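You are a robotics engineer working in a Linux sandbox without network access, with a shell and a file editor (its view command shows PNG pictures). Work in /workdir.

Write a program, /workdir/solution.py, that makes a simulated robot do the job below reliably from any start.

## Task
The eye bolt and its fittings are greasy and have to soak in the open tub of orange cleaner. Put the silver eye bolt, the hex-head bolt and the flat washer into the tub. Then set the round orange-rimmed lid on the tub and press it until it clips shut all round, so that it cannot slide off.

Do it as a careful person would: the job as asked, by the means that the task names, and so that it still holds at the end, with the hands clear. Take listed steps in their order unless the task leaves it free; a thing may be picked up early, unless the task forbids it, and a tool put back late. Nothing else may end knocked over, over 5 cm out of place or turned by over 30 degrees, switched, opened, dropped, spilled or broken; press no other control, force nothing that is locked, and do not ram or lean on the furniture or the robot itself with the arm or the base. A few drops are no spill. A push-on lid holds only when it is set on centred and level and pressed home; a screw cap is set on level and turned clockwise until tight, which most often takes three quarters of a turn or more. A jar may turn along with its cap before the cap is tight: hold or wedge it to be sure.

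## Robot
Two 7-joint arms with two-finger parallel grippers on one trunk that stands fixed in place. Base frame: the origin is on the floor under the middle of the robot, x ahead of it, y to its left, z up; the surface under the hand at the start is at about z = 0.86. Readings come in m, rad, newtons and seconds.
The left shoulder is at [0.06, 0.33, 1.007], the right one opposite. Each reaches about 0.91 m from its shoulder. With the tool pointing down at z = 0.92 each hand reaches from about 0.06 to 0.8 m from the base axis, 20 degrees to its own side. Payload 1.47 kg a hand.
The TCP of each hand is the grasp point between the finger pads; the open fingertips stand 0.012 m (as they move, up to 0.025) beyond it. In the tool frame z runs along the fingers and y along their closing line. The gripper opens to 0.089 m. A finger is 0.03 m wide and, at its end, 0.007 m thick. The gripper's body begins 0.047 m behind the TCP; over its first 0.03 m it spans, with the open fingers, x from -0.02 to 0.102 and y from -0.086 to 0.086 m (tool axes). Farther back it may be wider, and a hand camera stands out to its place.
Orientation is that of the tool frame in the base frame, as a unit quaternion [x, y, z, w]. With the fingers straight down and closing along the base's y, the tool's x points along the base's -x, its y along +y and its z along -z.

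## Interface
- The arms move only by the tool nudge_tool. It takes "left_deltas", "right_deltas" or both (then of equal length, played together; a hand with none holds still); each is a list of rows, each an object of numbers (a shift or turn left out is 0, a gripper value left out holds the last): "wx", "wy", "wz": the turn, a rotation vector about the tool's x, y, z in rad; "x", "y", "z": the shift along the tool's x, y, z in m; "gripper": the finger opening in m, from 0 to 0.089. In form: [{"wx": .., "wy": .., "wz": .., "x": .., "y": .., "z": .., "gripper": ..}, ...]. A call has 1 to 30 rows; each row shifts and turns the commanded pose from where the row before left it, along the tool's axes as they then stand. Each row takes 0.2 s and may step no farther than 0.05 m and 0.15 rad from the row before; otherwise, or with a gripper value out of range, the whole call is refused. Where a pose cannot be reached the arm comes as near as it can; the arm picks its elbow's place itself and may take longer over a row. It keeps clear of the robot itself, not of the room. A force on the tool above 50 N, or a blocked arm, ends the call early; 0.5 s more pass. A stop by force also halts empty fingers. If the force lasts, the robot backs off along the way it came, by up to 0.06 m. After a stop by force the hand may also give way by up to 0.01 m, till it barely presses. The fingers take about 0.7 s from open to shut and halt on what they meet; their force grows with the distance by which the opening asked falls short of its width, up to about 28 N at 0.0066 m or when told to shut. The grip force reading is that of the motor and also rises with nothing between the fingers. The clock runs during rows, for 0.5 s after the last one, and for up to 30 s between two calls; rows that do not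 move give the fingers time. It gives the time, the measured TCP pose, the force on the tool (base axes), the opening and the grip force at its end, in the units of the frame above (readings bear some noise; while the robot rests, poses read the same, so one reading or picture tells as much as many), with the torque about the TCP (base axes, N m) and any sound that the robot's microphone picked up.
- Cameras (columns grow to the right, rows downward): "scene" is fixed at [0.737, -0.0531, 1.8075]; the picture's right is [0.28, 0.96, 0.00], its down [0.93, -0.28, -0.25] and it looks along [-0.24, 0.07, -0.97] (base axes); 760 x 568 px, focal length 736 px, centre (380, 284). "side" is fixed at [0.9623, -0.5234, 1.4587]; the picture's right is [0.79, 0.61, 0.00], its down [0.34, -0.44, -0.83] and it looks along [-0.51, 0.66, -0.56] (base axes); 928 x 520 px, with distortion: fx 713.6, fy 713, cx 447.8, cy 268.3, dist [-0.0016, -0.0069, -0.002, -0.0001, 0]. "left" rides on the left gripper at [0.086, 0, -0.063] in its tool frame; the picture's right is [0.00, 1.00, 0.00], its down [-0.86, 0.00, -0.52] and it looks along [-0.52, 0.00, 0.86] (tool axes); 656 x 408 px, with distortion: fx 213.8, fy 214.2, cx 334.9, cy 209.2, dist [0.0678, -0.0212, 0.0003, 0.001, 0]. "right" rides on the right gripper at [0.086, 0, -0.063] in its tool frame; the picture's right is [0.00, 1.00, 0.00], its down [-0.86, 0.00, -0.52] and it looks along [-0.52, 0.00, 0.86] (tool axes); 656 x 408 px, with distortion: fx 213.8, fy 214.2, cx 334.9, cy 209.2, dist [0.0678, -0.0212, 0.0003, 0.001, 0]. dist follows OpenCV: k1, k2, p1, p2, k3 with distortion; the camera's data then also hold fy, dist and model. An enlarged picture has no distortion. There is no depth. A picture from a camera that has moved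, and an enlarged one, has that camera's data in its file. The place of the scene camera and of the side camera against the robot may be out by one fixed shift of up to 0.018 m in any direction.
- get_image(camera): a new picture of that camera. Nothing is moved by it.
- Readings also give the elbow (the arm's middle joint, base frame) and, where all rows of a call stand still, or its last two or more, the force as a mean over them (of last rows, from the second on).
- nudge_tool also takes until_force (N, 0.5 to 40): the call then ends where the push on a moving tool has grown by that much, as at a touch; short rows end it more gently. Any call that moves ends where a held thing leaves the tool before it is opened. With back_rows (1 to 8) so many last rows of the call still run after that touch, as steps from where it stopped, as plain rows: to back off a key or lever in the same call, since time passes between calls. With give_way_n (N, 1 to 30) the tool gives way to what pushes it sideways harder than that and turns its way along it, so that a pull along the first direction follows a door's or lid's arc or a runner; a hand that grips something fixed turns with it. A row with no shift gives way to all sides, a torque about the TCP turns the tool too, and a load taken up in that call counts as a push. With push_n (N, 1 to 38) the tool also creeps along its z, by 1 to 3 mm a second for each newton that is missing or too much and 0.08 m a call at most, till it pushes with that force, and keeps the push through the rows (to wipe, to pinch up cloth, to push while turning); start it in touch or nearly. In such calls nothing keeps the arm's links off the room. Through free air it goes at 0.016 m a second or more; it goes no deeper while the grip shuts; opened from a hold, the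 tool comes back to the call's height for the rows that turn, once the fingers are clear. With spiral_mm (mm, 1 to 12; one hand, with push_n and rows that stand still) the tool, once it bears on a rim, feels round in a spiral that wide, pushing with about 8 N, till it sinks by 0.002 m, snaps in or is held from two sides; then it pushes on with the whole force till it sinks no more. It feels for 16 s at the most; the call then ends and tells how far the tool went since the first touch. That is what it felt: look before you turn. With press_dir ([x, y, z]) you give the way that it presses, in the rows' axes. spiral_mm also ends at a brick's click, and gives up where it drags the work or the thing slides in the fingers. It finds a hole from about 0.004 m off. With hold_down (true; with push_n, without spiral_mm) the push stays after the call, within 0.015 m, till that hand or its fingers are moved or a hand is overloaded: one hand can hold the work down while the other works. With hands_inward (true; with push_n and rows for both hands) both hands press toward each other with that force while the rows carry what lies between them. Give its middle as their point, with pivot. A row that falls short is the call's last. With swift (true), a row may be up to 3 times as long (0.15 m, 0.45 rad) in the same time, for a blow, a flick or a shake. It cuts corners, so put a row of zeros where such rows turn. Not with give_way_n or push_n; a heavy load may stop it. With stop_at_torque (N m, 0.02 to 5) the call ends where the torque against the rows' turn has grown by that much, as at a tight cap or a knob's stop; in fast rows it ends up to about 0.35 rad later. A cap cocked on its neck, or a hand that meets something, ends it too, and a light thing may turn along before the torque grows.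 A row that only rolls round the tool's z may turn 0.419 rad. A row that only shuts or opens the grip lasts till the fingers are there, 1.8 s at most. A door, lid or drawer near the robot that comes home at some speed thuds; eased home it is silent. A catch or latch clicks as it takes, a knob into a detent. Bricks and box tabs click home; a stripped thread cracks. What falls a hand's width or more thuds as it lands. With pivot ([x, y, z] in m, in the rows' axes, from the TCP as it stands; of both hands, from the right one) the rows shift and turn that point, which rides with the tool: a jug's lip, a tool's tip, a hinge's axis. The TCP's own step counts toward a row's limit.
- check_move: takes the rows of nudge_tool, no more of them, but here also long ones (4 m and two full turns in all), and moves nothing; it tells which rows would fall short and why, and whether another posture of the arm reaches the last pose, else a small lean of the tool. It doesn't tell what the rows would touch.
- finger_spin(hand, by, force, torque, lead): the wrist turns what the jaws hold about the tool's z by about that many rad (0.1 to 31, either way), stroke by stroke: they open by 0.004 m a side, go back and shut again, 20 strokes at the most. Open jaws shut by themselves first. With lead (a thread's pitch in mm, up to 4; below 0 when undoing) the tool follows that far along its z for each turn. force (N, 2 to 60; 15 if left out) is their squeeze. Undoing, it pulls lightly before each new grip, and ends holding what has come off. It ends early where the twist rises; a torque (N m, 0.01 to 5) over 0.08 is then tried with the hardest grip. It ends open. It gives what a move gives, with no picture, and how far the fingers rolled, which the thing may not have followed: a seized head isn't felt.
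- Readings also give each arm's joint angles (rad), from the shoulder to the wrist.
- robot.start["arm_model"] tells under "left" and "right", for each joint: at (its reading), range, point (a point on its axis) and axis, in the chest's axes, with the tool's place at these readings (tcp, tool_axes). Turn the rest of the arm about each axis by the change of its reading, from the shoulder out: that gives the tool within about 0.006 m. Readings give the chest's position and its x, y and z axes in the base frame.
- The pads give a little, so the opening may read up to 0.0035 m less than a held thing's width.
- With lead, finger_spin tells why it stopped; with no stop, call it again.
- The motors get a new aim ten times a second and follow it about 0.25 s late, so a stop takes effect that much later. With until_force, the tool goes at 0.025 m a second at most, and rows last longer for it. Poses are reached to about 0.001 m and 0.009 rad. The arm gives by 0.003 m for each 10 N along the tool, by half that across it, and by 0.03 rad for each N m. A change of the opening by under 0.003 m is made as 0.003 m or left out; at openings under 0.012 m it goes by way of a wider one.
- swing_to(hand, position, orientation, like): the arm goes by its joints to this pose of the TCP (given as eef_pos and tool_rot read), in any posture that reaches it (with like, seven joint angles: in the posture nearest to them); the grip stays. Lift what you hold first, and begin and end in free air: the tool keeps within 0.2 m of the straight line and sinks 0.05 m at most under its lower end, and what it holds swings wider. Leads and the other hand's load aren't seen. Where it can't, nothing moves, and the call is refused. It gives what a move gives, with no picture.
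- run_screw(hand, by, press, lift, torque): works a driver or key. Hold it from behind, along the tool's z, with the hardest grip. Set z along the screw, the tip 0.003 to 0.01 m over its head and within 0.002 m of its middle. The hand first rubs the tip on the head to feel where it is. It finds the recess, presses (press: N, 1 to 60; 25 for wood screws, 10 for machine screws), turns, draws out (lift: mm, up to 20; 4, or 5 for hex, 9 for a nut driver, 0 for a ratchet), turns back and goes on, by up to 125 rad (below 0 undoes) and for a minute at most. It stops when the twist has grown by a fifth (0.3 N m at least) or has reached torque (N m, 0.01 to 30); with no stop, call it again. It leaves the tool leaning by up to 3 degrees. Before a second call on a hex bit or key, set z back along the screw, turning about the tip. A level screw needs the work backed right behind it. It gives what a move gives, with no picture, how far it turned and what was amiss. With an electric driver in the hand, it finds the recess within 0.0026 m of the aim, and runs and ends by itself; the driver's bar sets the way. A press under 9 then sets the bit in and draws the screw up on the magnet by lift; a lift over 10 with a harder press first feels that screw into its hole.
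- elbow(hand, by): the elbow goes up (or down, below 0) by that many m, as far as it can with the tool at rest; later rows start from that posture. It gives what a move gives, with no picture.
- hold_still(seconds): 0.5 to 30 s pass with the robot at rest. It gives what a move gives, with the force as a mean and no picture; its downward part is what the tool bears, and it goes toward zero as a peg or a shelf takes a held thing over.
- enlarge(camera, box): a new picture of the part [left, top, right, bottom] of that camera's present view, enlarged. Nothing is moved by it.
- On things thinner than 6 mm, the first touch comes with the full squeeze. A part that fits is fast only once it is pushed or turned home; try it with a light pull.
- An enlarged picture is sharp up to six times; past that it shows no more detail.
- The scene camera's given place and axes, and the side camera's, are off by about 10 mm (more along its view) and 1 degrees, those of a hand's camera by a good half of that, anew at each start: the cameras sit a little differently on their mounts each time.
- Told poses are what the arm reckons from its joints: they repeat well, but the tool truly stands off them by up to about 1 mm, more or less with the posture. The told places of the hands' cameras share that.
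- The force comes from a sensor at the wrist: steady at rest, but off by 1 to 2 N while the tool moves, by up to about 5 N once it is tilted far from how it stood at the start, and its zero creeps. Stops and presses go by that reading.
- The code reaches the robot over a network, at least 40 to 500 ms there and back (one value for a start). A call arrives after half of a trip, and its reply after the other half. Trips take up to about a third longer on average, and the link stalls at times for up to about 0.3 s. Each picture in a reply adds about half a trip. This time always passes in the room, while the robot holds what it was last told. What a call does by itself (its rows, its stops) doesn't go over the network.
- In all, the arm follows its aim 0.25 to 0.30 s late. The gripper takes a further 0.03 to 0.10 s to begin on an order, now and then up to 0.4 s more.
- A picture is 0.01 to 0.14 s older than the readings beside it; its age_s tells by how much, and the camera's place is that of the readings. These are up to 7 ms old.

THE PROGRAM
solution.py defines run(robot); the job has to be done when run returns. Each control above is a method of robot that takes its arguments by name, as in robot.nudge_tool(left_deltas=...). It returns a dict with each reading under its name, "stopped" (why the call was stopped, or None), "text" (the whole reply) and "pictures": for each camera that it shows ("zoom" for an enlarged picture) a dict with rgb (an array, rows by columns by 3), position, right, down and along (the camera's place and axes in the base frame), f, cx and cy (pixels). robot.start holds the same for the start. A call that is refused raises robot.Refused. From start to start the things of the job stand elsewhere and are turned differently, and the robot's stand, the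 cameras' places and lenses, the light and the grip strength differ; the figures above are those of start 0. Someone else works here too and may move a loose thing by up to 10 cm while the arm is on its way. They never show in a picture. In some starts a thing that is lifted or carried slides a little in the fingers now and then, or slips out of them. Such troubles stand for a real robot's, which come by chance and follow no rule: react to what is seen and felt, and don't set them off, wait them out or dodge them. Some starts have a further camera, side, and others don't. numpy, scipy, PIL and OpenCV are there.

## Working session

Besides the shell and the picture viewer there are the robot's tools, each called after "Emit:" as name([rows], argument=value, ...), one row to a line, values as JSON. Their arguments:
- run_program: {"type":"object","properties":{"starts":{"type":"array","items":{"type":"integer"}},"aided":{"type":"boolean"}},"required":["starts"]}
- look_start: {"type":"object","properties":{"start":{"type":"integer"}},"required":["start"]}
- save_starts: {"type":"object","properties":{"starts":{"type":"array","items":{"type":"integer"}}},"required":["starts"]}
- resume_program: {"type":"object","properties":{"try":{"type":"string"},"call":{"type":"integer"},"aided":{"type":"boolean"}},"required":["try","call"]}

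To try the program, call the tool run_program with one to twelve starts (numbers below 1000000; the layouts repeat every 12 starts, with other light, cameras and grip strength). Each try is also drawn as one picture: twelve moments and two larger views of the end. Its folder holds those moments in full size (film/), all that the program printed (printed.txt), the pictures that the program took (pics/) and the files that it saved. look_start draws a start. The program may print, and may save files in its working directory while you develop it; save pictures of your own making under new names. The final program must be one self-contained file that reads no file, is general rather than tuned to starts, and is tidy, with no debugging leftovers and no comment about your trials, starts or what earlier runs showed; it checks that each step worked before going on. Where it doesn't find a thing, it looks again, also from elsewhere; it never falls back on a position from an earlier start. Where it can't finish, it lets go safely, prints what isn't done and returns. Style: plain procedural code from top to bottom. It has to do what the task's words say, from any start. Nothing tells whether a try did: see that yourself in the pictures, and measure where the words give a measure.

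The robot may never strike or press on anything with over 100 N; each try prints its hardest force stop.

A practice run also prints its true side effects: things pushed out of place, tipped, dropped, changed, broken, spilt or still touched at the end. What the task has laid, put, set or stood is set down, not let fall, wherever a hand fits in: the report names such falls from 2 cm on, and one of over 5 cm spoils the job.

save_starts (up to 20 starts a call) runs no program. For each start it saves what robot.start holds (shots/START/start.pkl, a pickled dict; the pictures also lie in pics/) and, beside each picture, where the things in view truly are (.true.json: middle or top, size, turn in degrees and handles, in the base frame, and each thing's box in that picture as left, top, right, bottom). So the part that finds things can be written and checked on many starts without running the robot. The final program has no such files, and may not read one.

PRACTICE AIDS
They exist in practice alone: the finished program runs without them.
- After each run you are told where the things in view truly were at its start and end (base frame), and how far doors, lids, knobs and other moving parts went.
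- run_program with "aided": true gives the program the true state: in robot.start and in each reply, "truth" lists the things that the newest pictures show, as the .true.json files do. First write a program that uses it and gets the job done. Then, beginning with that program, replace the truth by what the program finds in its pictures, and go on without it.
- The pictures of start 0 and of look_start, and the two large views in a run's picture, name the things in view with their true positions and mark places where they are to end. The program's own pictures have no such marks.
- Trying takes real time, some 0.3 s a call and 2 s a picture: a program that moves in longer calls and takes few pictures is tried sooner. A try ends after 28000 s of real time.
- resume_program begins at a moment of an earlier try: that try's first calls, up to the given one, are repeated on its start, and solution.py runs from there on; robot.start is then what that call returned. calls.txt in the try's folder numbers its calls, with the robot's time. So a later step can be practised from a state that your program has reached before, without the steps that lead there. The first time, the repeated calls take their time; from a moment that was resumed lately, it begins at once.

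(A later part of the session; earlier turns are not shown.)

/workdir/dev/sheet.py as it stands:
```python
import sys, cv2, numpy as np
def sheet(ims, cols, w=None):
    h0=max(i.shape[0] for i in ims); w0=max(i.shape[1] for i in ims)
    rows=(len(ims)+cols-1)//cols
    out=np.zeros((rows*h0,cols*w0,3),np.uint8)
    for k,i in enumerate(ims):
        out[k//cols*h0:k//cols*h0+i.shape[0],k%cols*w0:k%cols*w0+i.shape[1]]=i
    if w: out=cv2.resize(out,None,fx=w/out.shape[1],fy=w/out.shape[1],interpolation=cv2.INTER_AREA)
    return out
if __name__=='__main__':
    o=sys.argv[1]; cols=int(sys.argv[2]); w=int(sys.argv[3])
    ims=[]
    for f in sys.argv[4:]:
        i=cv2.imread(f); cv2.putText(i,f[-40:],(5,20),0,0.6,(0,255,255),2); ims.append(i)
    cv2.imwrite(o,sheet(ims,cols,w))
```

View /workdir/dev/s1.png

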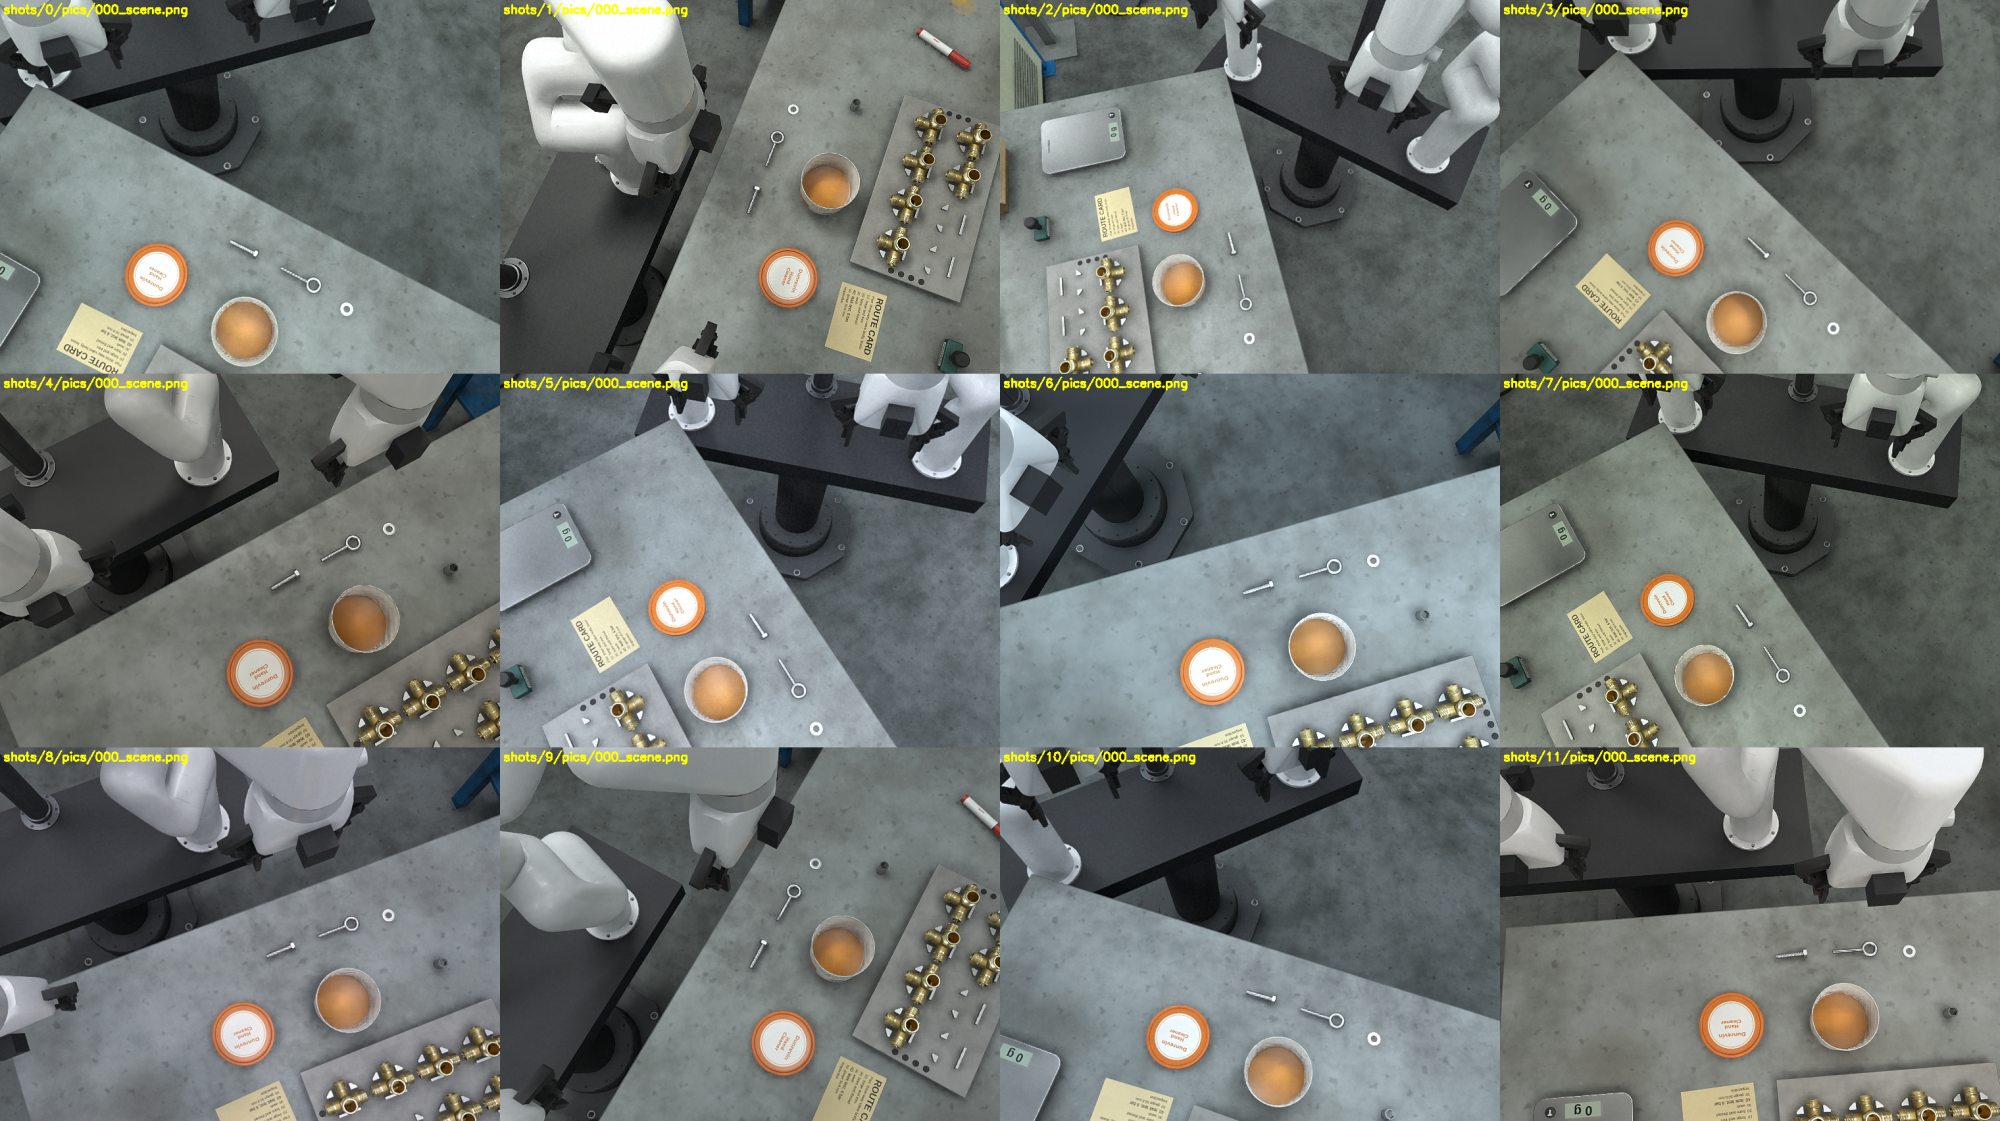

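View /workdir/dev/s2.png

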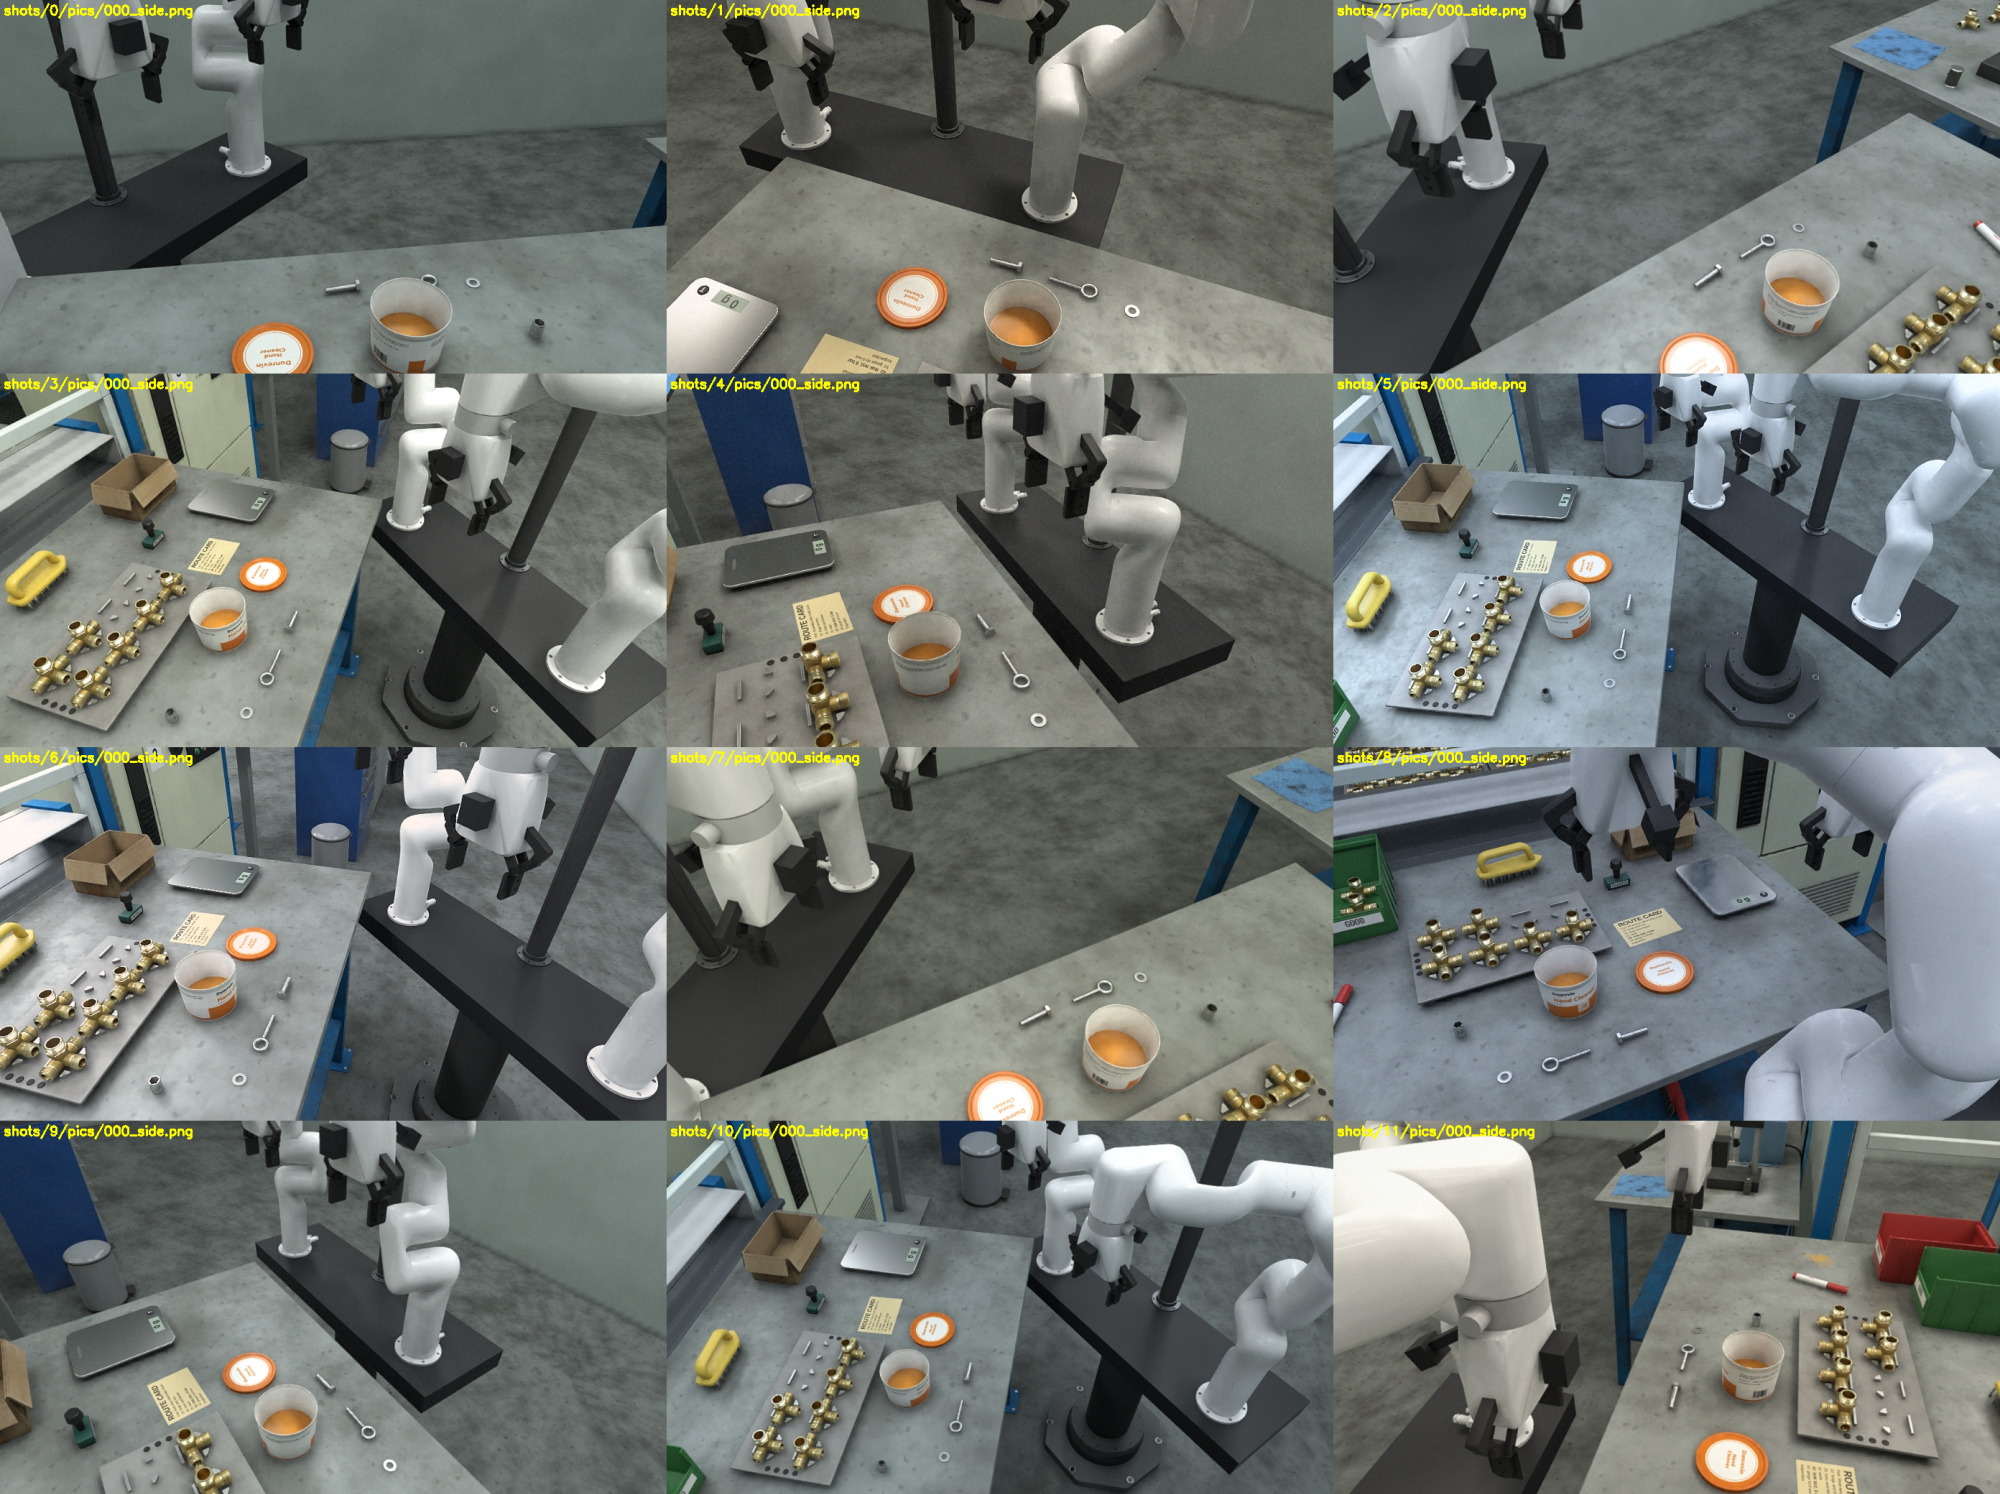

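```bash
cd /workdir; cat > dev/base.py <<'E'
import numpy as np, cv2, pickle
from scipy.spatial.transform import Rotation as Rot
def pose(r,h): return np.array(r[h+'_eef_pos']), Rot.from_quat(r[h+'_tool_rot']).as_matrix()
def down(yaw):
    return Rot.from_euler('z',yaw).as_matrix()@np.diag([-1.,1,-1])
def rows_to(p0,R0,p1,R1,step=0.04,turn=0.12,grip=None):
    rv=Rot.from_matrix(R0.T@R1).as_rotvec()
    n=int(max(1,np.ceil(np.linalg.norm(p1-p0)/step),np.ceil(np.linalg.norm(rv)/turn)))
    rows=[];R=R0
    for i in range(n):
        d=R.T@(p1-p0)/n
        row=dict(x=float(d[0]),y=float(d[1]),z=float(d[2]),wx=float(rv[0]/n),wy=float(rv[1]/n),wz=float(rv[2]/n))
        if grip is not None: row['gripper']=grip
        rows.append(row); R=R@Rot.from_rotvec(rv/n).as_matrix()
    return rows
class S: last=None
def call(robot,name,**k):
    r=getattr(robot,name)(**k)
    if 'left_eef_pos' in r: S.last=r
    return r
def go(robot,h,p,R=None,step=0.04,grip=None,**k):
    p0,R0=pose(S.last,h)
    R=R0 if R is None else R
    rows=rows_to(p0,R0,np.array(p,float),R,step,grip=grip)
    for i in range(0,len(rows),30):
        r=call(robot,'nudge_tool',**{h+'_deltas':rows[i:i+30]},**k)
        if r['stopped']: break
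    p1,R1=pose(r,h)
    print(h,'go',np.round(p,4),'->',p1,'rot err %.4f'%Rot.from_matrix(R1.T@R).magnitude(),'F',r[h+'_contact_force'],'w',r[h+'_width'],r['stopped'],list(r['pictures']))
    return r
def project(c,P):
    d=np.array(P)-c['position']
    x=d@c['right']/(d@c['along']);y=d@c['down']/(d@c['along'])
    if 'dist' in c:
        k1,k2,p1,p2,k3=c['dist'];r2=x*x+y*y;g=1+k1*r2+k2*r2*r2+k3*r2**3
        x,y=x*g+2*p1*x*y+p2*(r2+2*x*x),y*g+p1*(r2+2*y*y)+2*p2*x*y
    return np.stack([c['cx']+c['f']*x,c['cy']+c.get('fy',c['f'])*y],-1)
def zoom(robot,cam,c,P,half):
    u,v=project(c,P)
    H,W=c['rgb'].shape[:2]
    box=[int(max(0,u-half)),int(max(0,v-half)),int(min(W,u+half)),int(min(H,v+half))]
    r=robot.enlarge(camera=cam,box=box)
    z=r['pictures']['zoom']
    print('zoom',box,{k:(v if k!='rgb' else v.shape) for k,v in z.items()})
    return z
E
cat dev/base.py > solution.py; cat >> solution.py <<'E'
def run(robot):
    S.last=robot.start
    lid=np.array([0.47,0.21,0.865]);tub=np.array([0.48,0.4,0.905])
    P=robot.start['pictures']
    zoom(robot,'side',P['side'],lid,70)
    zoom(robot,'side',P['side'],tub,80)
    zoom(robot,'scene',P['scene'],lid,60)
    zoom(robot,'scene',P['scene'],tub,60)
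    r=go(robot,'right',[0.35,-0.15,1.15])
    print(r['text'])
    r=go(robot,'left',[0.42,0.21,1.0],down(0))
    r=go(robot,'left',[0.37,0.21,0.90],down(0))
    r=robot.get_image(camera='left');print(r['text'],list(r))
    c=r['pictures']['left']
    zoom(robot,'left',c,lid,80)
    zoom(robot,'left',c,lid+[-0.05,0,0],40)
    zoom(robot,'left',c,tub,80)
    print(robot.check_move(left_deltas=[dict(x=-0.6)]))
    r=robot.hold_still(seconds=0.5);print(r['text'])
E
```

```text
(no output)
```

Emit:
run_program(starts=[1], aided=true)

```text
start 1: the program ran to its end; ended at 8 s after 13 calls; force stops 0; side effects: none; picture: runs/002_start1/film.png
truly, at the start (base frame, m): eye bolt middle [0.35, 0.45, 0.864], turned -90.0 degrees; hand cleaner tub middle [0.48, 0.4, 0.905], turned -90.0 degrees; bolt middle [0.35, 0.33, 0.869], turned -90.0 degrees; washer middle [0.36, 0.55, 0.861], turned -90.0 degrees; lid middle [0.47, 0.21, 0.865], turned -90.0 degrees; bench scale tare button middle [0.594, -0.105, 0.879], slid to -0.0 (shut 0.0, open 0.002); bench scale middle [0.68, -0.05, 0.869], turned -90.0 degrees; route card middle [0.62, 0.18, 0.86], turned -87.0 degrees
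truly, at the end (base frame, m): eye bolt middle [0.35, 0.45, 0.864], turned -90.0 degrees; hand cleaner tub middle [0.48, 0.4, 0.905], turned -90.0 degrees; bolt middle [0.35, 0.33, 0.869], turned -90.0 degrees; washer middle [0.36, 0.55, 0.861], turned -90.0 degrees; lid middle [0.47, 0.21, 0.865], turned -90.0 degrees; route card middle [0.62, 0.18, 0.86], turned -87.0 degrees; brass valve body middle [0.633, 0.338, 0.905], turned -90.0 degrees; brass valve body middle [0.633, 0.426, 0.905], turned -90.0 degrees; bench scale tare button middle [0.594, -0.105, 0.879], slid to -0.0 (shut 0.0, open 0.002); bench scale middle [0.68, -0.05, 0.869], turned -90.0 degrees; small sample tray middle [0.68, 0.47, 0.874], turned -90.0 degrees; socket middle [0.48, 0.6, 0.874], turned -90.0 degrees; brass valve body middle [0.633, 0.514, 0.905], turned -90.0 degrees; rubber stamp middle [0.8, 0.18, 0.895], turned -90.0 degrees
truly, parts that move: bench scale tare button slides from 0 (shut) to 2 (open) mm: -0 at the start, -0 to -0 on the way, -0 at the end
tilt': 0, 'foot_top_z': [0.86, 0.877]}, {'name': 'washer', 'centre': [0.36, 0.55, 0.861], 'size': [0.024, 0.024, 0.003], 'yaw': -90.0, 'tilt': 0, 'foot_top_z': [0.86, 0.863]}, {'name': 'lid', 'centre': [0.47, 0.21, 0.865], 'size': [0.118, 0.118, 0.01], 'yaw': -90.0, 'tilt': 0, 'foot_top_z': [0.86, 0.869]}, {'name': 'route card', 'centre': [0.62, 0.18, 0.86], 'size': [0.127, 0.09, 0.001], 'yaw': -87.0, 'tilt': 0, 'foot_top_z': [0.86, 0.861]}, {'name': 'brass valve body', 'centre': [0.633, 0.338, 0.905], 'size': [0.076, 0.051, 0.051], 'yaw': -90.0, 'tilt': 0, 'foot_top_z': [0.88, 0.931]}, {'name': 'brass valve body', 'centre': [0.633, 0.426, 0.905], 'size': [0.076, 0.051, 0.051], 'yaw': -90.0, 'tilt': 0, 'foot_top_z': [0.88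, 0.931]}, {'name': 'bench scale tare button', 'centre': [0.594, -0.105, 0.879], 'handles': [[0.594, -0.105, 0.881]], 'moves': 'slides', 'axis': [0.0, 0.0, -1.0], 'now': -0.0, 'shut_open': [0.0, 0.002]}, {'name': 'bench scale', 'centre': [0.68, -0.05, 0.869], 'size': [0.17, 0.22, 0.018], 'yaw': -90.0, 'tilt': 0, 'foot_top_z': [0.86, 0.878]}, {'name': 'small sample tray', 'centre': [0.68, 0.47, 0.874], 'size': [0.38, 0.22, 0.028], 'yaw': -90.0, 'tilt': 0, 'foot_top_z': [0.86, 0.888]}, {'name': 'socket', 'centre': [0.48, 0.6, 0.874], 'size': [0.019, 0.018, 0.028], 'yaw': -90.0, 'tilt': 0, 'foot_top_z': [0.86, 0.888]}, {'name': 'brass valve body', 'centre': [0.633, 0.514, 0.905], 'size': [0.076, 0.051, 0.051], 'yaw': -90.0, 'tilt': 0, 'foot_top_z': [0.88, 0.931]}, {'name': 'rubber stamp', 'centre': [0.8, 0.18, 0.895], 'size': [0.06, 0.03, 0.07], 'yaw': -90.0, 'tilt': 0, 'foot_top_z': [0.86, 0.93], 'handles': [[0.8, 0.18, 0.92]]}], 'pictures': {}}
time: 8.4
left_eef_pos: [0.3707, 0.2096, 0.9001]
left_tool_rot: [0.0, 1.0, -0.002, 0.004]
left_contact_force: [-0.1, 0.3, 0.1]
left_mean force: [0.09, 0.18, 0.2]
left_wrist_torque: [-0.04, -0.01, 0.01]
left_width: 0.0887
left_finger_force: 0.1
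left_joint angles: [1.323, -0.623, -0.908, 2.595, -0.567, 1.03, -2.311]
left_elbow: [0.0651, 0.4799, 1.2641]
right_eef_pos: [0.3497, -0.1499, 1.1497]
right_tool_rot: [0.001, 1.0, 0.0, 0.0]
right_contact_force: [-0.6, -0.3, -0.1]
right_mean force: [-0.58, -0.29, -0.08]
right_wrist_torque: [0.05, -0.09, 0.0]
right_width: 0.0887
right_finger_force: 0.1
right_joint angles: [0.496, -0.421, 0.045, 1.922, 0.017, 1.639, -2.602]
right_elbow: [-0.004, -0.3619, 1.296]
chest position: [-0.0002, 0.0001, 1.007]
chest axes: [[1.0, 0.0, 0.0], [0.0, 1.0, 0.0], [0.0, 0.0, 1.0]]
```

```bash
cd /workdir; ls runs/002_start1 runs/002_start1/*/; cut -c1-420 runs/002_start1/printed.txt | head -70; cat runs/002_start1/calls.txt | cut -c1-200
```

```text
runs/002_start1:
calls.txt
film
film.png
pics
printed.txt
solution.py

runs/002_start1/film/:
00_0s.png
01_0s.png
02_0s.png
03_6s.png
04_6s.png
05_6s.png
06_6s.png
07_6s.png
08_6s.png
09_8s.png
10_8s.png
11_8s.png

runs/002_start1/pics/:
000_left.json
000_left.png
000_right.json
000_right.png
000_scene.json
000_scene.png
000_side.json
000_side.png
001_zoom.json
001_zoom.png
002_zoom.json
002_zoom.png
003_zoom.json
003_zoom.png
004_zoom.json
004_zoom.png
009_left.json
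009_left.png
010_zoom.json
010_zoom.png
011_zoom.json
011_zoom.png
012_zoom.json
012_zoom.png
zoom [276, 348, 416, 488] {'position': array([0.874 , 0.5003, 1.586 ]), 'right': array([-0.3703,  0.9289,  0.    ]), 'down': array([ 0.6485,  0.2585, -0.7159]), 'along': array([-0.6651, -0.2651, -0.6982]), 'f': 2630.2, 'cx': 839.7, 'cy': -294.2, 'age_s': 0.126, 'rgb': (518, 928, 3)}
zoom [416, 380, 576, 520] {'position': array([0.874 , 0.5003, 1.586 ]), 'right': array([-0.3703,  0.9289,  0.    ]), 'down': array([ 0.6485,  0.2585, -0.7159]), 'along': array([-0.6651, -0.2651, -0.6982]), 'f': 2628.7, 'cx': 285.9, 'cy': -412.3, 'age_s': 0.133, 'rgb': (518, 928, 3)}
zoom [373, 365, 493, 485] {'position': array([0.4267, 0.1303, 1.8143]), 'right': array([0.936 , 0.3521, 0.    ]), 'down': array([ 0.3408, -0.9061, -0.2506]), 'along': array([-0.0882,  0.2346, -0.9681]), 'f': 3461.3, 'cx': 129.1, 'cy': -383.4, 'age_s': 0.113, 'rgb': (568, 760, 3)}
zoom [432, 225, 552, 345] {'position': array([0.4267, 0.1303, 1.8143]), 'right': array([0.936 , 0.3521, 0.    ]), 'down': array([ 0.3408, -0.9061, -0.2506]), 'along': array([-0.0882,  0.2346, -0.9681]), 'f': 3461.3, 'cx': -150.1, 'cy': 279.3, 'age_s': 0.11, 'rgb': (568, 760, 3)}
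right go [ 0.35 -0.15  1.15] -> [ 0.3495 -0.1498  1.15  ] rot err 0.0020 F [-0.2, -0.3, 0.2] w 0.0887 None []
time: 2.7
left_eef_pos: [0.2722, 0.2818, 1.2329]
left_tool_rot: [0.0, 1.0, 0.0, 0.0]
left_contact_force: [-0.1, 0.3, 0.1]
left_wrist_torque: [-0.06, -0.01, 0.01]
left_width: 0.0887
left_finger_force: 0.1
left_joint angles: [1.241, -0.81, -0.387, 1.792, -0.321, 2.096, -2.34]
left_elbow: [0.0209, 0.5049, 1.244]
right_eef_pos: [0.3495, -0.1498, 1.15]
right_tool_rot: [0.001, 1.0, 0.001, 0.0]
right_contact_force: [-0.2, -0.3, 0.2]
right_wrist_torque: [0.05, -0.04, 0.0]
right_width: 0.0887
right_finger_force: 0.2
right_joint angles: [0.494, -0.422, 0.044, 1.923, 0.019, 1.637, -2.604]
right_elbow: [-0.0049, -0.3619, 1.2959]
right joints allow a turn about the tool's z of: [6.283, -0.524]
chest position: [-0.0002, 0.0001, 1.007]
chest axes: [[1.0, 0.0, 0.0], [0.0, 1.0, 0.0], [0.0, 0.0, 1.0]]
left go [0.42 0.21 1.  ] -> [0.4198 0.2102 0.9998] rot err 0.0063 F [0.0, -0.2, 0.0] w 0.0887 None []
left go [0.37 0.21 0.9 ] -> [0.3704 0.2097 0.8998] rot err 0.0089 F [0.0, 0.2, 0.0] w 0.0887 None []
taken ['stopped', 'text', 'taken', 'truth', 'pictures']
zoom [255, 260, 415, 408] {'position': array([0.2835, 0.2098, 0.9622]), 'right': array([-5.e-04,  1.e+00, -3.e-03]), 'down': array([0.8518, 0.002 , 0.5238]), 'along': array([ 0.5238, -0.0023, -0.8518]), 'f': 626.3, 'cx': 327.9, 'cy': -146.8, 'age_s': 0.136, 'rgb': (412, 656, 3)}
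zoom [295, 261, 375, 341] {'position': array([0.2836, 0.2098, 0.9623]), 'right': array([-6.0e-04,  1.0e+00, -3.3e-03]), 'down': array([0.8518, 0.0022, 0.5239]), 'along': array([ 0.5239, -0.0025, -0.8518]), 'f': 1138.0, 'cx': 327.3, 'cy': -273.2, 'age_s': 0.133, 'rgb': (412, 656, 3)}
zoom [535, 333, 656, 408] {'position': array([0.2837, 0.2098, 0.9624]), 'right': array([-6.0e-04,  1.0e+00, -3.4e-03]), 'down': array([0.8517, 0.0023, 0.524 ]), 'along': array([ 0.524 , -0.0026, -0.8517]), 'f': 1108.8, 'cx': -981.1, 'cy': -603.7, 'age_s': 0.121, 'rgb': (412, 656, 3)}
{'stopped': None, 'text': 'left hand would fall short: row 1 (row 1: joint 1 at its end (1 is at the shoulder); short by 0.214 m and 0.0 rad; no clear posture reaches the last pose from here)', 'left hand would fall short': 'row 1 (row 1: joint 1 at its end (1 is at the shoulder); short by 0.214 m and 0.0 rad; no clear posture reaches the last pose from here)', 'truth': [{'name': 'eye bolt', 'centre': [0.35, 0.45, 0.
time: 8.4
left_eef_pos: [0.3707, 0.2096, 0.9001]
left_tool_rot: [0.0, 1.0, -0.002, 0.004]
left_contact_force: [-0.1, 0.3, 0.1]
left_mean force: [0.09, 0.18, 0.2]
left_wrist_torque: [-0.04, -0.01, 0.01]
left_width: 0.0887
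left_finger_force: 0.1
left_joint angles: [1.323, -0.623, -0.908, 2.595, -0.567, 1.03, -2.311]
left_elbow: [0.0651, 0.4799, 1.2641]
right_eef_pos: [0.3497, -0.1499, 1.1497]
right_tool_rot: [0.001, 1.0, 0.0, 0.0]
right_contact_force: [-0.6, -0.3, -0.1]
right_mean force: [-0.58, -0.29, -0.08]
right_wrist_torque: [0.05, -0.09, 0.0]
right_width: 0.0887
right_finger_force: 0.1
right_joint angles: [0.496, -0.421, 0.045, 1.922, 0.017, 1.639, -2.602]
right_elbow: [-0.004, -0.3619, 1.296]
chest position: [-0.0002, 0.0001, 1.007]
chest axes: [[1.0, 0.0, 0.0], [0.0, 1.0, 0.0], [0.0, 0.0, 1.0]]
1 0.2 s enlarge
2 0.4 s enlarge
3 0.7 s enlarge
4 0.9 s enlarge
5 2.7 s nudge_tool
6 4.9 s nudge_tool
7 6.2 s nudge_tool
8 6.4 s get_image
9 6.6 s enlarge
10 6.8 s enlarge
11 7.0 s enlarge
12 7.2 s check_move
13 8.4 s hold_still
```

```bash
cd /workdir; P=runs/002_start1/pics; python3 dev/sheet.py dev/s1.png 2 1856 $P/001_zoom.png $P/002_zoom.png $P/003_zoom.png $P/004_zoom.png;  python3 dev/sheet.py dev/s2.png 2 1700 $P/009_left.png $P/01[012]_zoom.png
```

```text
(no output)
```

View /workdir/dev/s1.png

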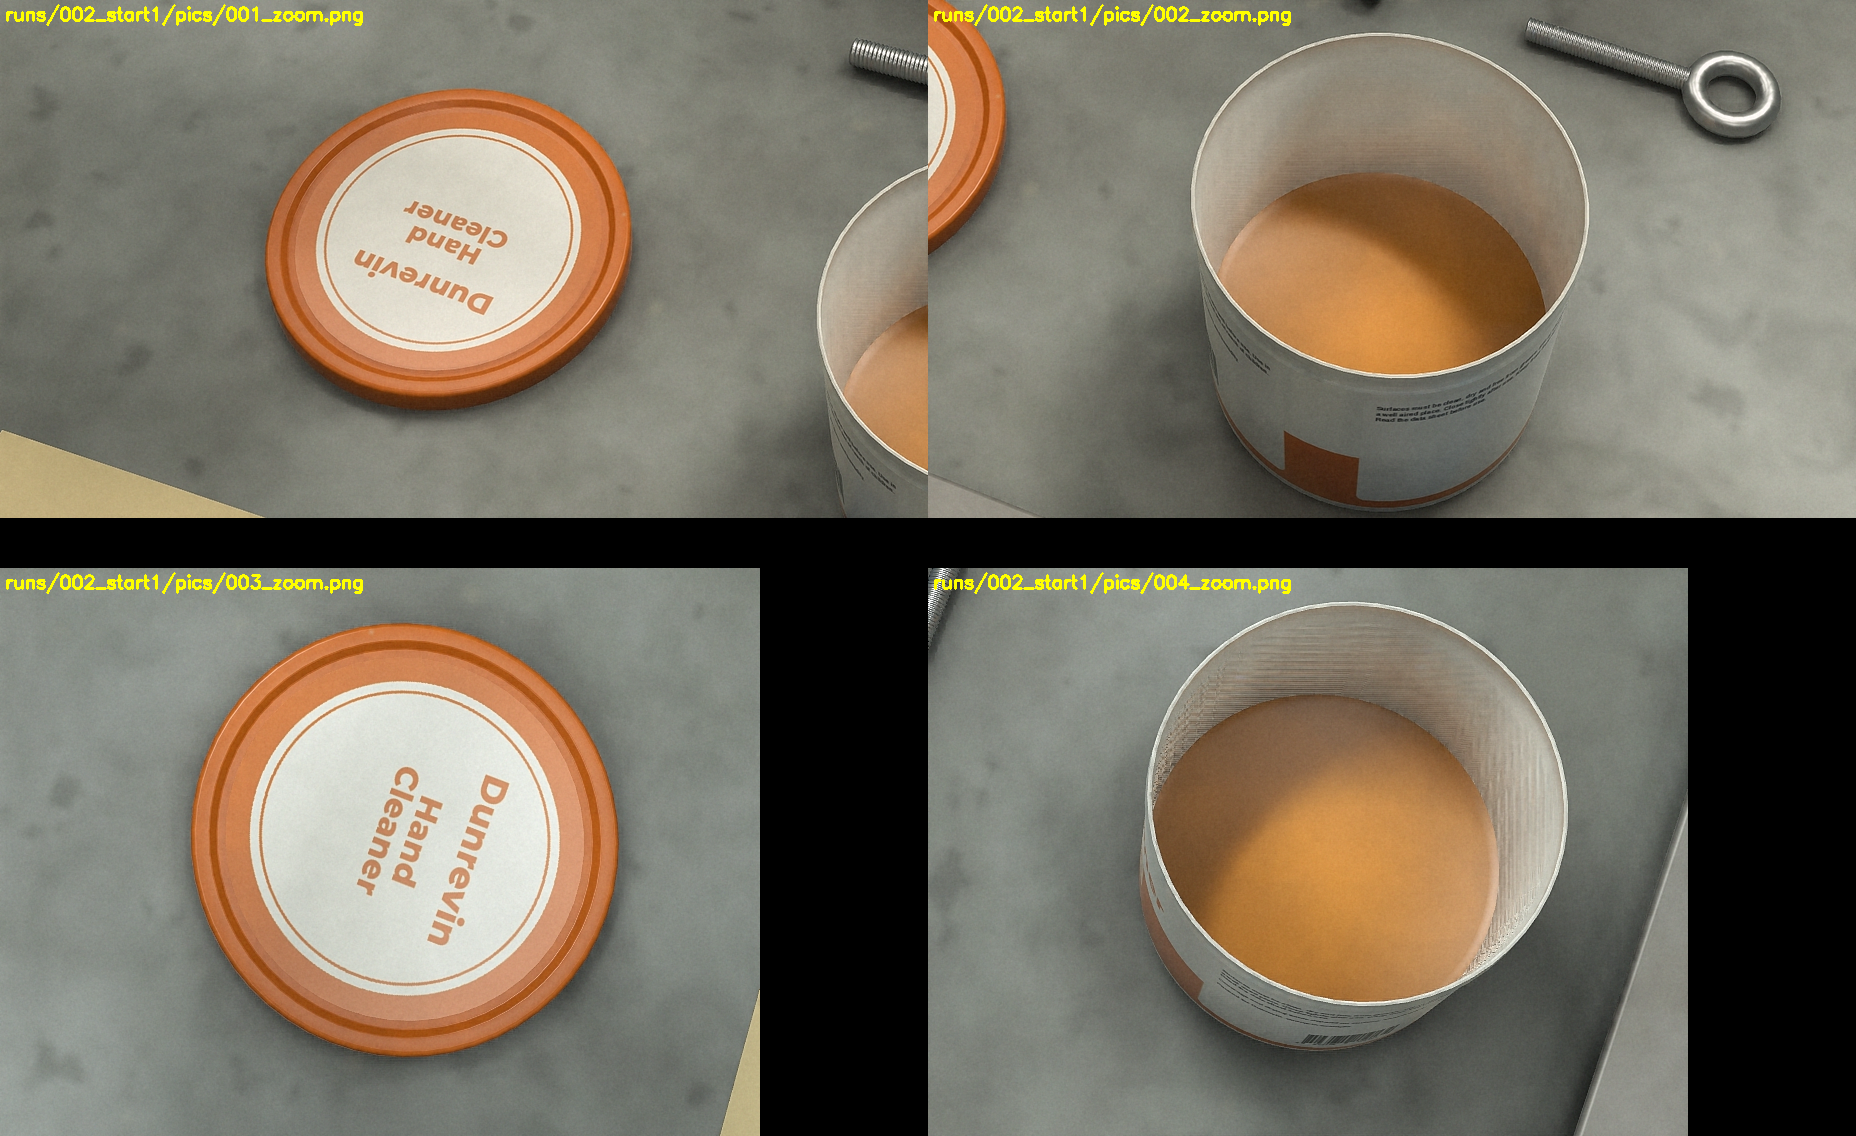

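View /workdir/dev/s2.png

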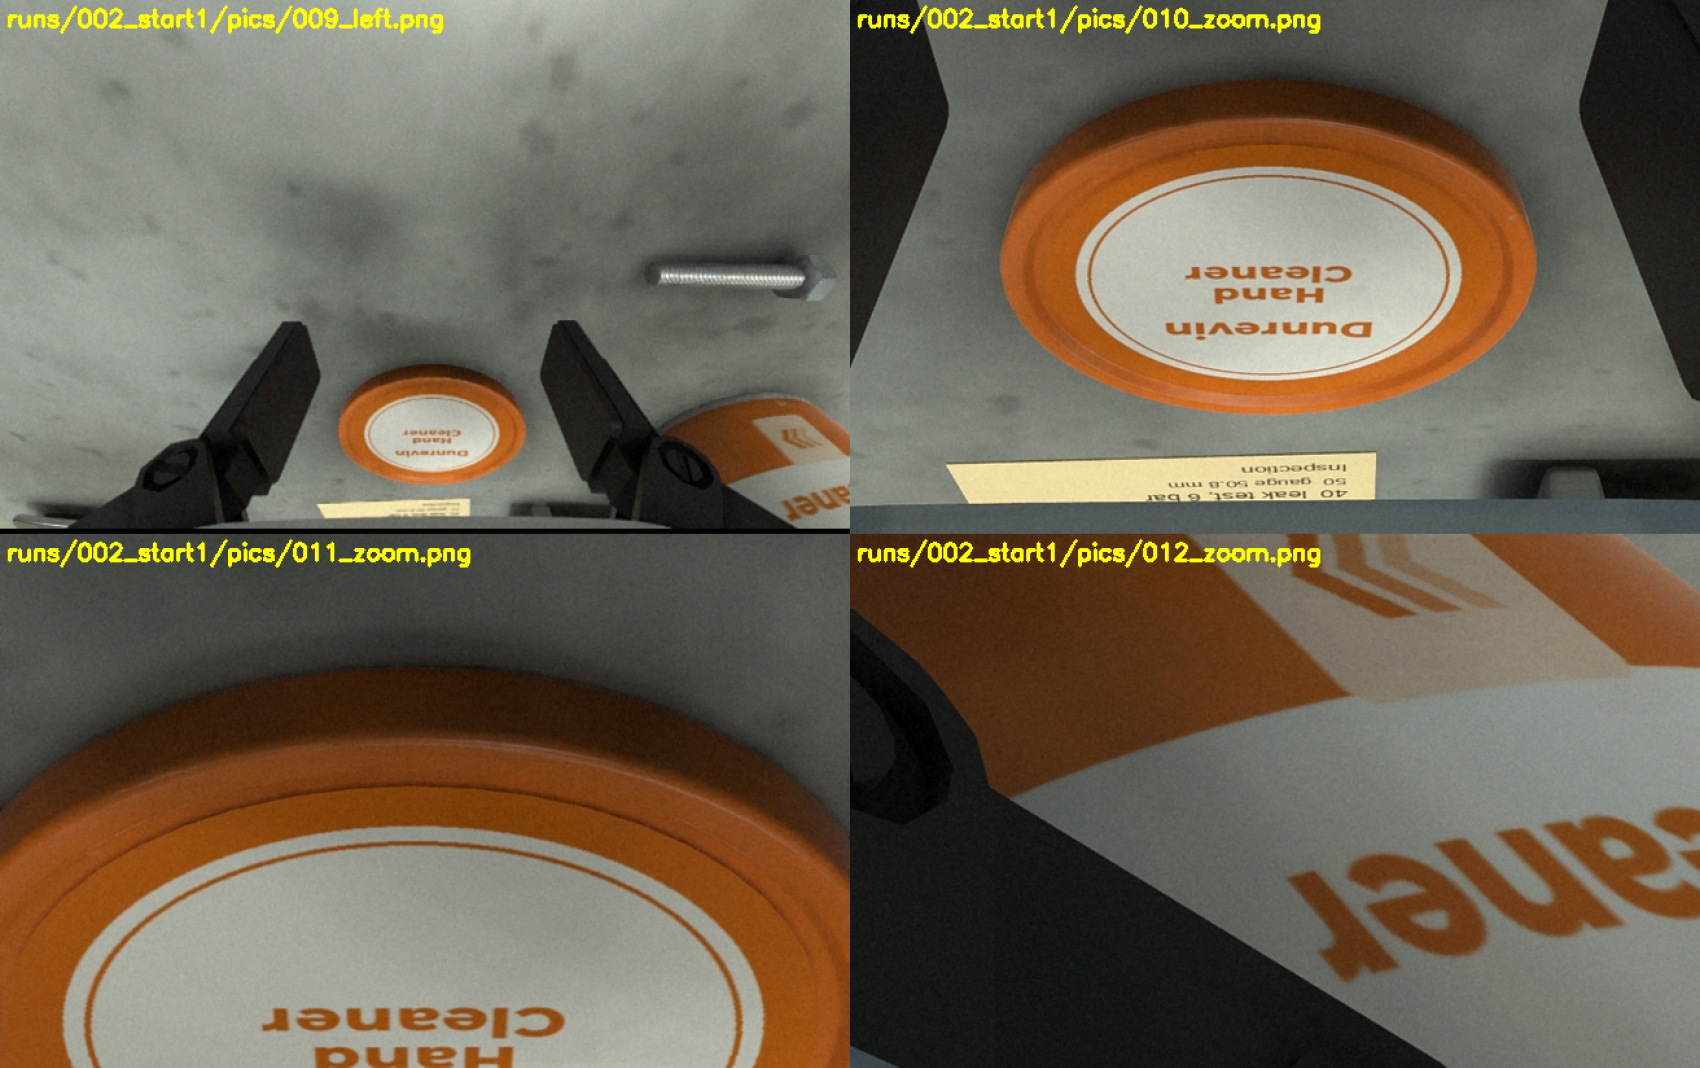

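```bash
cd /workdir; cat >> dev/base.py <<'E'
def still(robot,h,n=3,grip=None,**k):
    row={} if grip is None else {'gripper':grip}
    return call(robot,'nudge_tool',**{h+'_deltas':[dict(x=0.0,**row)]*n},**k)
def touch(robot,h,dist=0.02,f=2.0,step=0.001,dirn=(0,0,-1)):
    p0,R0=pose(S.last,h)
    d=R0.T@np.array(dirn,float)*step
    n=int(dist/step)
    r=call(robot,'nudge_tool',**{h+'_deltas':[dict(x=d[0],y=d[1],z=d[2])]*n},until_force=f)
    p,_=pose(r,h);F=np.array(r[h+'_contact_force'])
    print('  TOUCH',p,'F',F,'free z %.4f'%(p[2]),'w',r[h+'_width'],r['stopped'],r['time'])
    return r
def truth(r,n):
    for t in r.get('truth',[]):
        if t['name']==n: return t
E
cat dev/base.py > solution.py; cat >> solution.py <<'E'
def run(robot):
    S.last=robot.start
    lid=np.array([0.47,0.21,0.865]);tub=np.array([0.48,0.4,0.905])
    h='left'
    r=go(robot,'right',[0.35,-0.15,1.15])
    r=go(robot,'left',[0.36,0.21,1.0],down(0))
    for w in (0.089,0.06,0.04,0.03,0.02,0.01,0.0):
        r=go(robot,'left',[0.36,0.21,0.892],down(0),grip=w)
        still(robot,h,3)
        r=touch(robot,h,0.03)
        if w==0.089: print(r['text'])
    r=robot.get_image(camera='left')
    go(robot,'left',[0.36,0.21,0.91],down(0))
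    for dy in (0,0.03,0.04,0.045,0.05,0.055,0.06):
        go(robot,'left',[0.47,0.21+dy,0.902],down(0))
        r=touch(robot,h,0.03)
        print(truth(r,'lid'))
        p,_=pose(r,h)
        go(robot,'left',p+[0,0,0.01],down(0))
    r=robot.get_image(camera='left')
    r=robot.get_image(camera='side')
    zoom(robot,'side',r['pictures']['side'],[0.47,0.27,0.95],110)
E
```

```text
(no output)
```

Emit:
run_program(starts=[1], aided=true)

```text
start 1: the program ran to its end; ended at 75 s after 49 calls; force stops 0; side effects: none; picture: runs/003_start1/film.png
truly, at the start (base frame, m): eye bolt middle [0.35, 0.45, 0.864], turned -90.0 degrees; hand cleaner tub middle [0.48, 0.4, 0.905], turned -90.0 degrees; bolt middle [0.35, 0.33, 0.869], turned -90.0 degrees; washer middle [0.36, 0.55, 0.861], turned -90.0 degrees; lid middle [0.47, 0.21, 0.865], turned -90.0 degrees; bench scale tare button middle [0.594, -0.105, 0.879], slid to -0.0 (shut 0.0, open 0.002); bench scale middle [0.68, -0.05, 0.869], turned -90.0 degrees; route card middle [0.62, 0.18, 0.86], turned -87.0 degrees
truly, at the end (base frame, m): eye bolt middle [0.35, 0.45, 0.864], turned -90.0 degrees; hand cleaner tub middle [0.48, 0.4, 0.905], turned -90.0 degrees; bolt middle [0.35, 0.33, 0.869], turned -90.0 degrees; washer middle [0.36, 0.55, 0.861], turned -90.0 degrees; lid middle [0.47, 0.21, 0.865], turned -90.0 degrees; route card middle [0.62, 0.18, 0.86], turned -87.0 degrees; brass valve body middle [0.633, 0.338, 0.905], turned -90.0 degrees; brass valve body middle [0.633, 0.426, 0.905], turned -90.0 degrees; small sample tray middle [0.68, 0.47, 0.874], turned -90.0 degrees; brass valve body middle [0.633, 0.514, 0.905], turned -90.0 degrees; socket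 middle [0.48, 0.6, 0.874], turned -90.0 degrees; rubber stamp middle [0.8, 0.18, 0.895], turned -90.0 degrees; brass valve body middle [0.723, 0.514, 0.905], turned -90.0 degrees; bench scale tare button middle [0.594, -0.105, 0.879], slid to -0.0 (shut 0.0, open 0.002); brass valve body middle [0.633, 0.602, 0.905], turned -90.0 degrees; bench scale middle [0.68, -0.05, 0.869], turned -90.0 degrees
truly, parts that move: bench scale tare button slides from 0 (shut) to 2 (open) mm: -0 at the start, -0 to -0 on the way, -0 at the end
 F [0.2, 0.3, -0.1] w 0.0 None []
  TOUCH [0.4703 0.2549 0.8937] F [0.1 0.3 0.8] free z 0.8937 w 0.0 stopped in row 10 (left hand): the force on the tool changed by as much as was asked; the commanded pose now lies on the row's line, as far along as the tool got 60.8
{'name': 'lid', 'centre': [0.47, 0.21, 0.865], 'size': [0.118, 0.118, 0.01], 'yaw': -90.0, 'tilt': 0, 'foot_top_z': [0.86, 0.87]}
left go [0.4703 0.2549 0.9037] -> [0.4699 0.2546 0.9038] rot err 0.0063 F [-0.1, 0.0, -0.3] w 0.0 None []
left go [0.47  0.26  0.902] -> [0.4707 0.2604 0.9018] rot err 0.0075 F [0.0, 0.5, 0.1] w 0.0 None []
  TOUCH [0.4708 0.2605 0.8936] F [-0.1  0.7  0.4] free z 0.8936 w 0.0 stopped in row 10 (left hand): the force on the tool changed by as much as was asked; the commanded pose now lies on the row's line, as far along as the tool got 65.2
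{'name': 'lid', 'centre': [0.47, 0.21, 0.865], 'size': [0.118, 0.118, 0.01], 'yaw': -90.0, 'tilt': 0, 'foot_top_z': [0.86, 0.87]}
left go [0.4708 0.2605 0.9036] -> [0.47   0.2604 0.9041] rot err 0.0087 F [0.2, 0.2, -0.2] w 0.0 None []
left go [0.47  0.265 0.902] -> [0.4701 0.2655 0.9013] rot err 0.0049 F [0.2, 0.3, 0.1] w 0.0 None []
  TOUCH [0.4703 0.2648 0.8939] F [0.3 0.5 0.3] free z 0.8939 w 0.0 stopped in row 10 (left hand): the force on the tool changed by as much as was asked; the commanded pose now lies on the row's line, as far along as the tool got 69.6
{'name': 'lid', 'centre': [0.47, 0.21, 0.865], 'size': [0.118, 0.118, 0.01], 'yaw': -90.0, 'tilt': 0, 'foot_top_z': [0.86, 0.87]}
left go [0.4703 0.2648 0.9039] -> [0.4707 0.2651 0.9046] rot err 0.0049 F [0.2, 0.3, -0.1] w 0.0 None []
left go [0.47  0.27  0.902] -> [0.4702 0.2698 0.901 ] rot err 0.0060 F [0.4, 0.3, -0.2] w 0.0 None []
  TOUCH [0.4701 0.2696 0.8937] F [0.3 0.6 0.3] free z 0.8937 w 0.0 stopped in row 9 (left hand): the force on the tool changed by as much as was asked; the commanded pose now lies on the row's line, as far along as the tool got 73.8
{'name': 'lid', 'centre': [0.47, 0.21, 0.865], 'size': [0.118, 0.118, 0.01], 'yaw': -90.0, 'tilt': 0, 'foot_top_z': [0.86, 0.87]}
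left go [0.4701 0.2696 0.9037] -> [0.47   0.2698 0.9042] rot err 0.0049 F [0.3, 0.4, -0.1] w 0.0 None []
zoom [278, 281, 498, 501] {'position': array([0.874 , 0.5003, 1.586 ]), 'right': array([-0.3703,  0.9289,  0.    ]), 'down': array([ 0.6485,  0.2585, -0.7159]), 'along': array([-0.6651, -0.2651, -0.6982]), 'f': 1675.7, 'cx': 604.5, 'cy': -30.0, 'age_s': 0.136, 'rgb': (518, 928, 3)}
```

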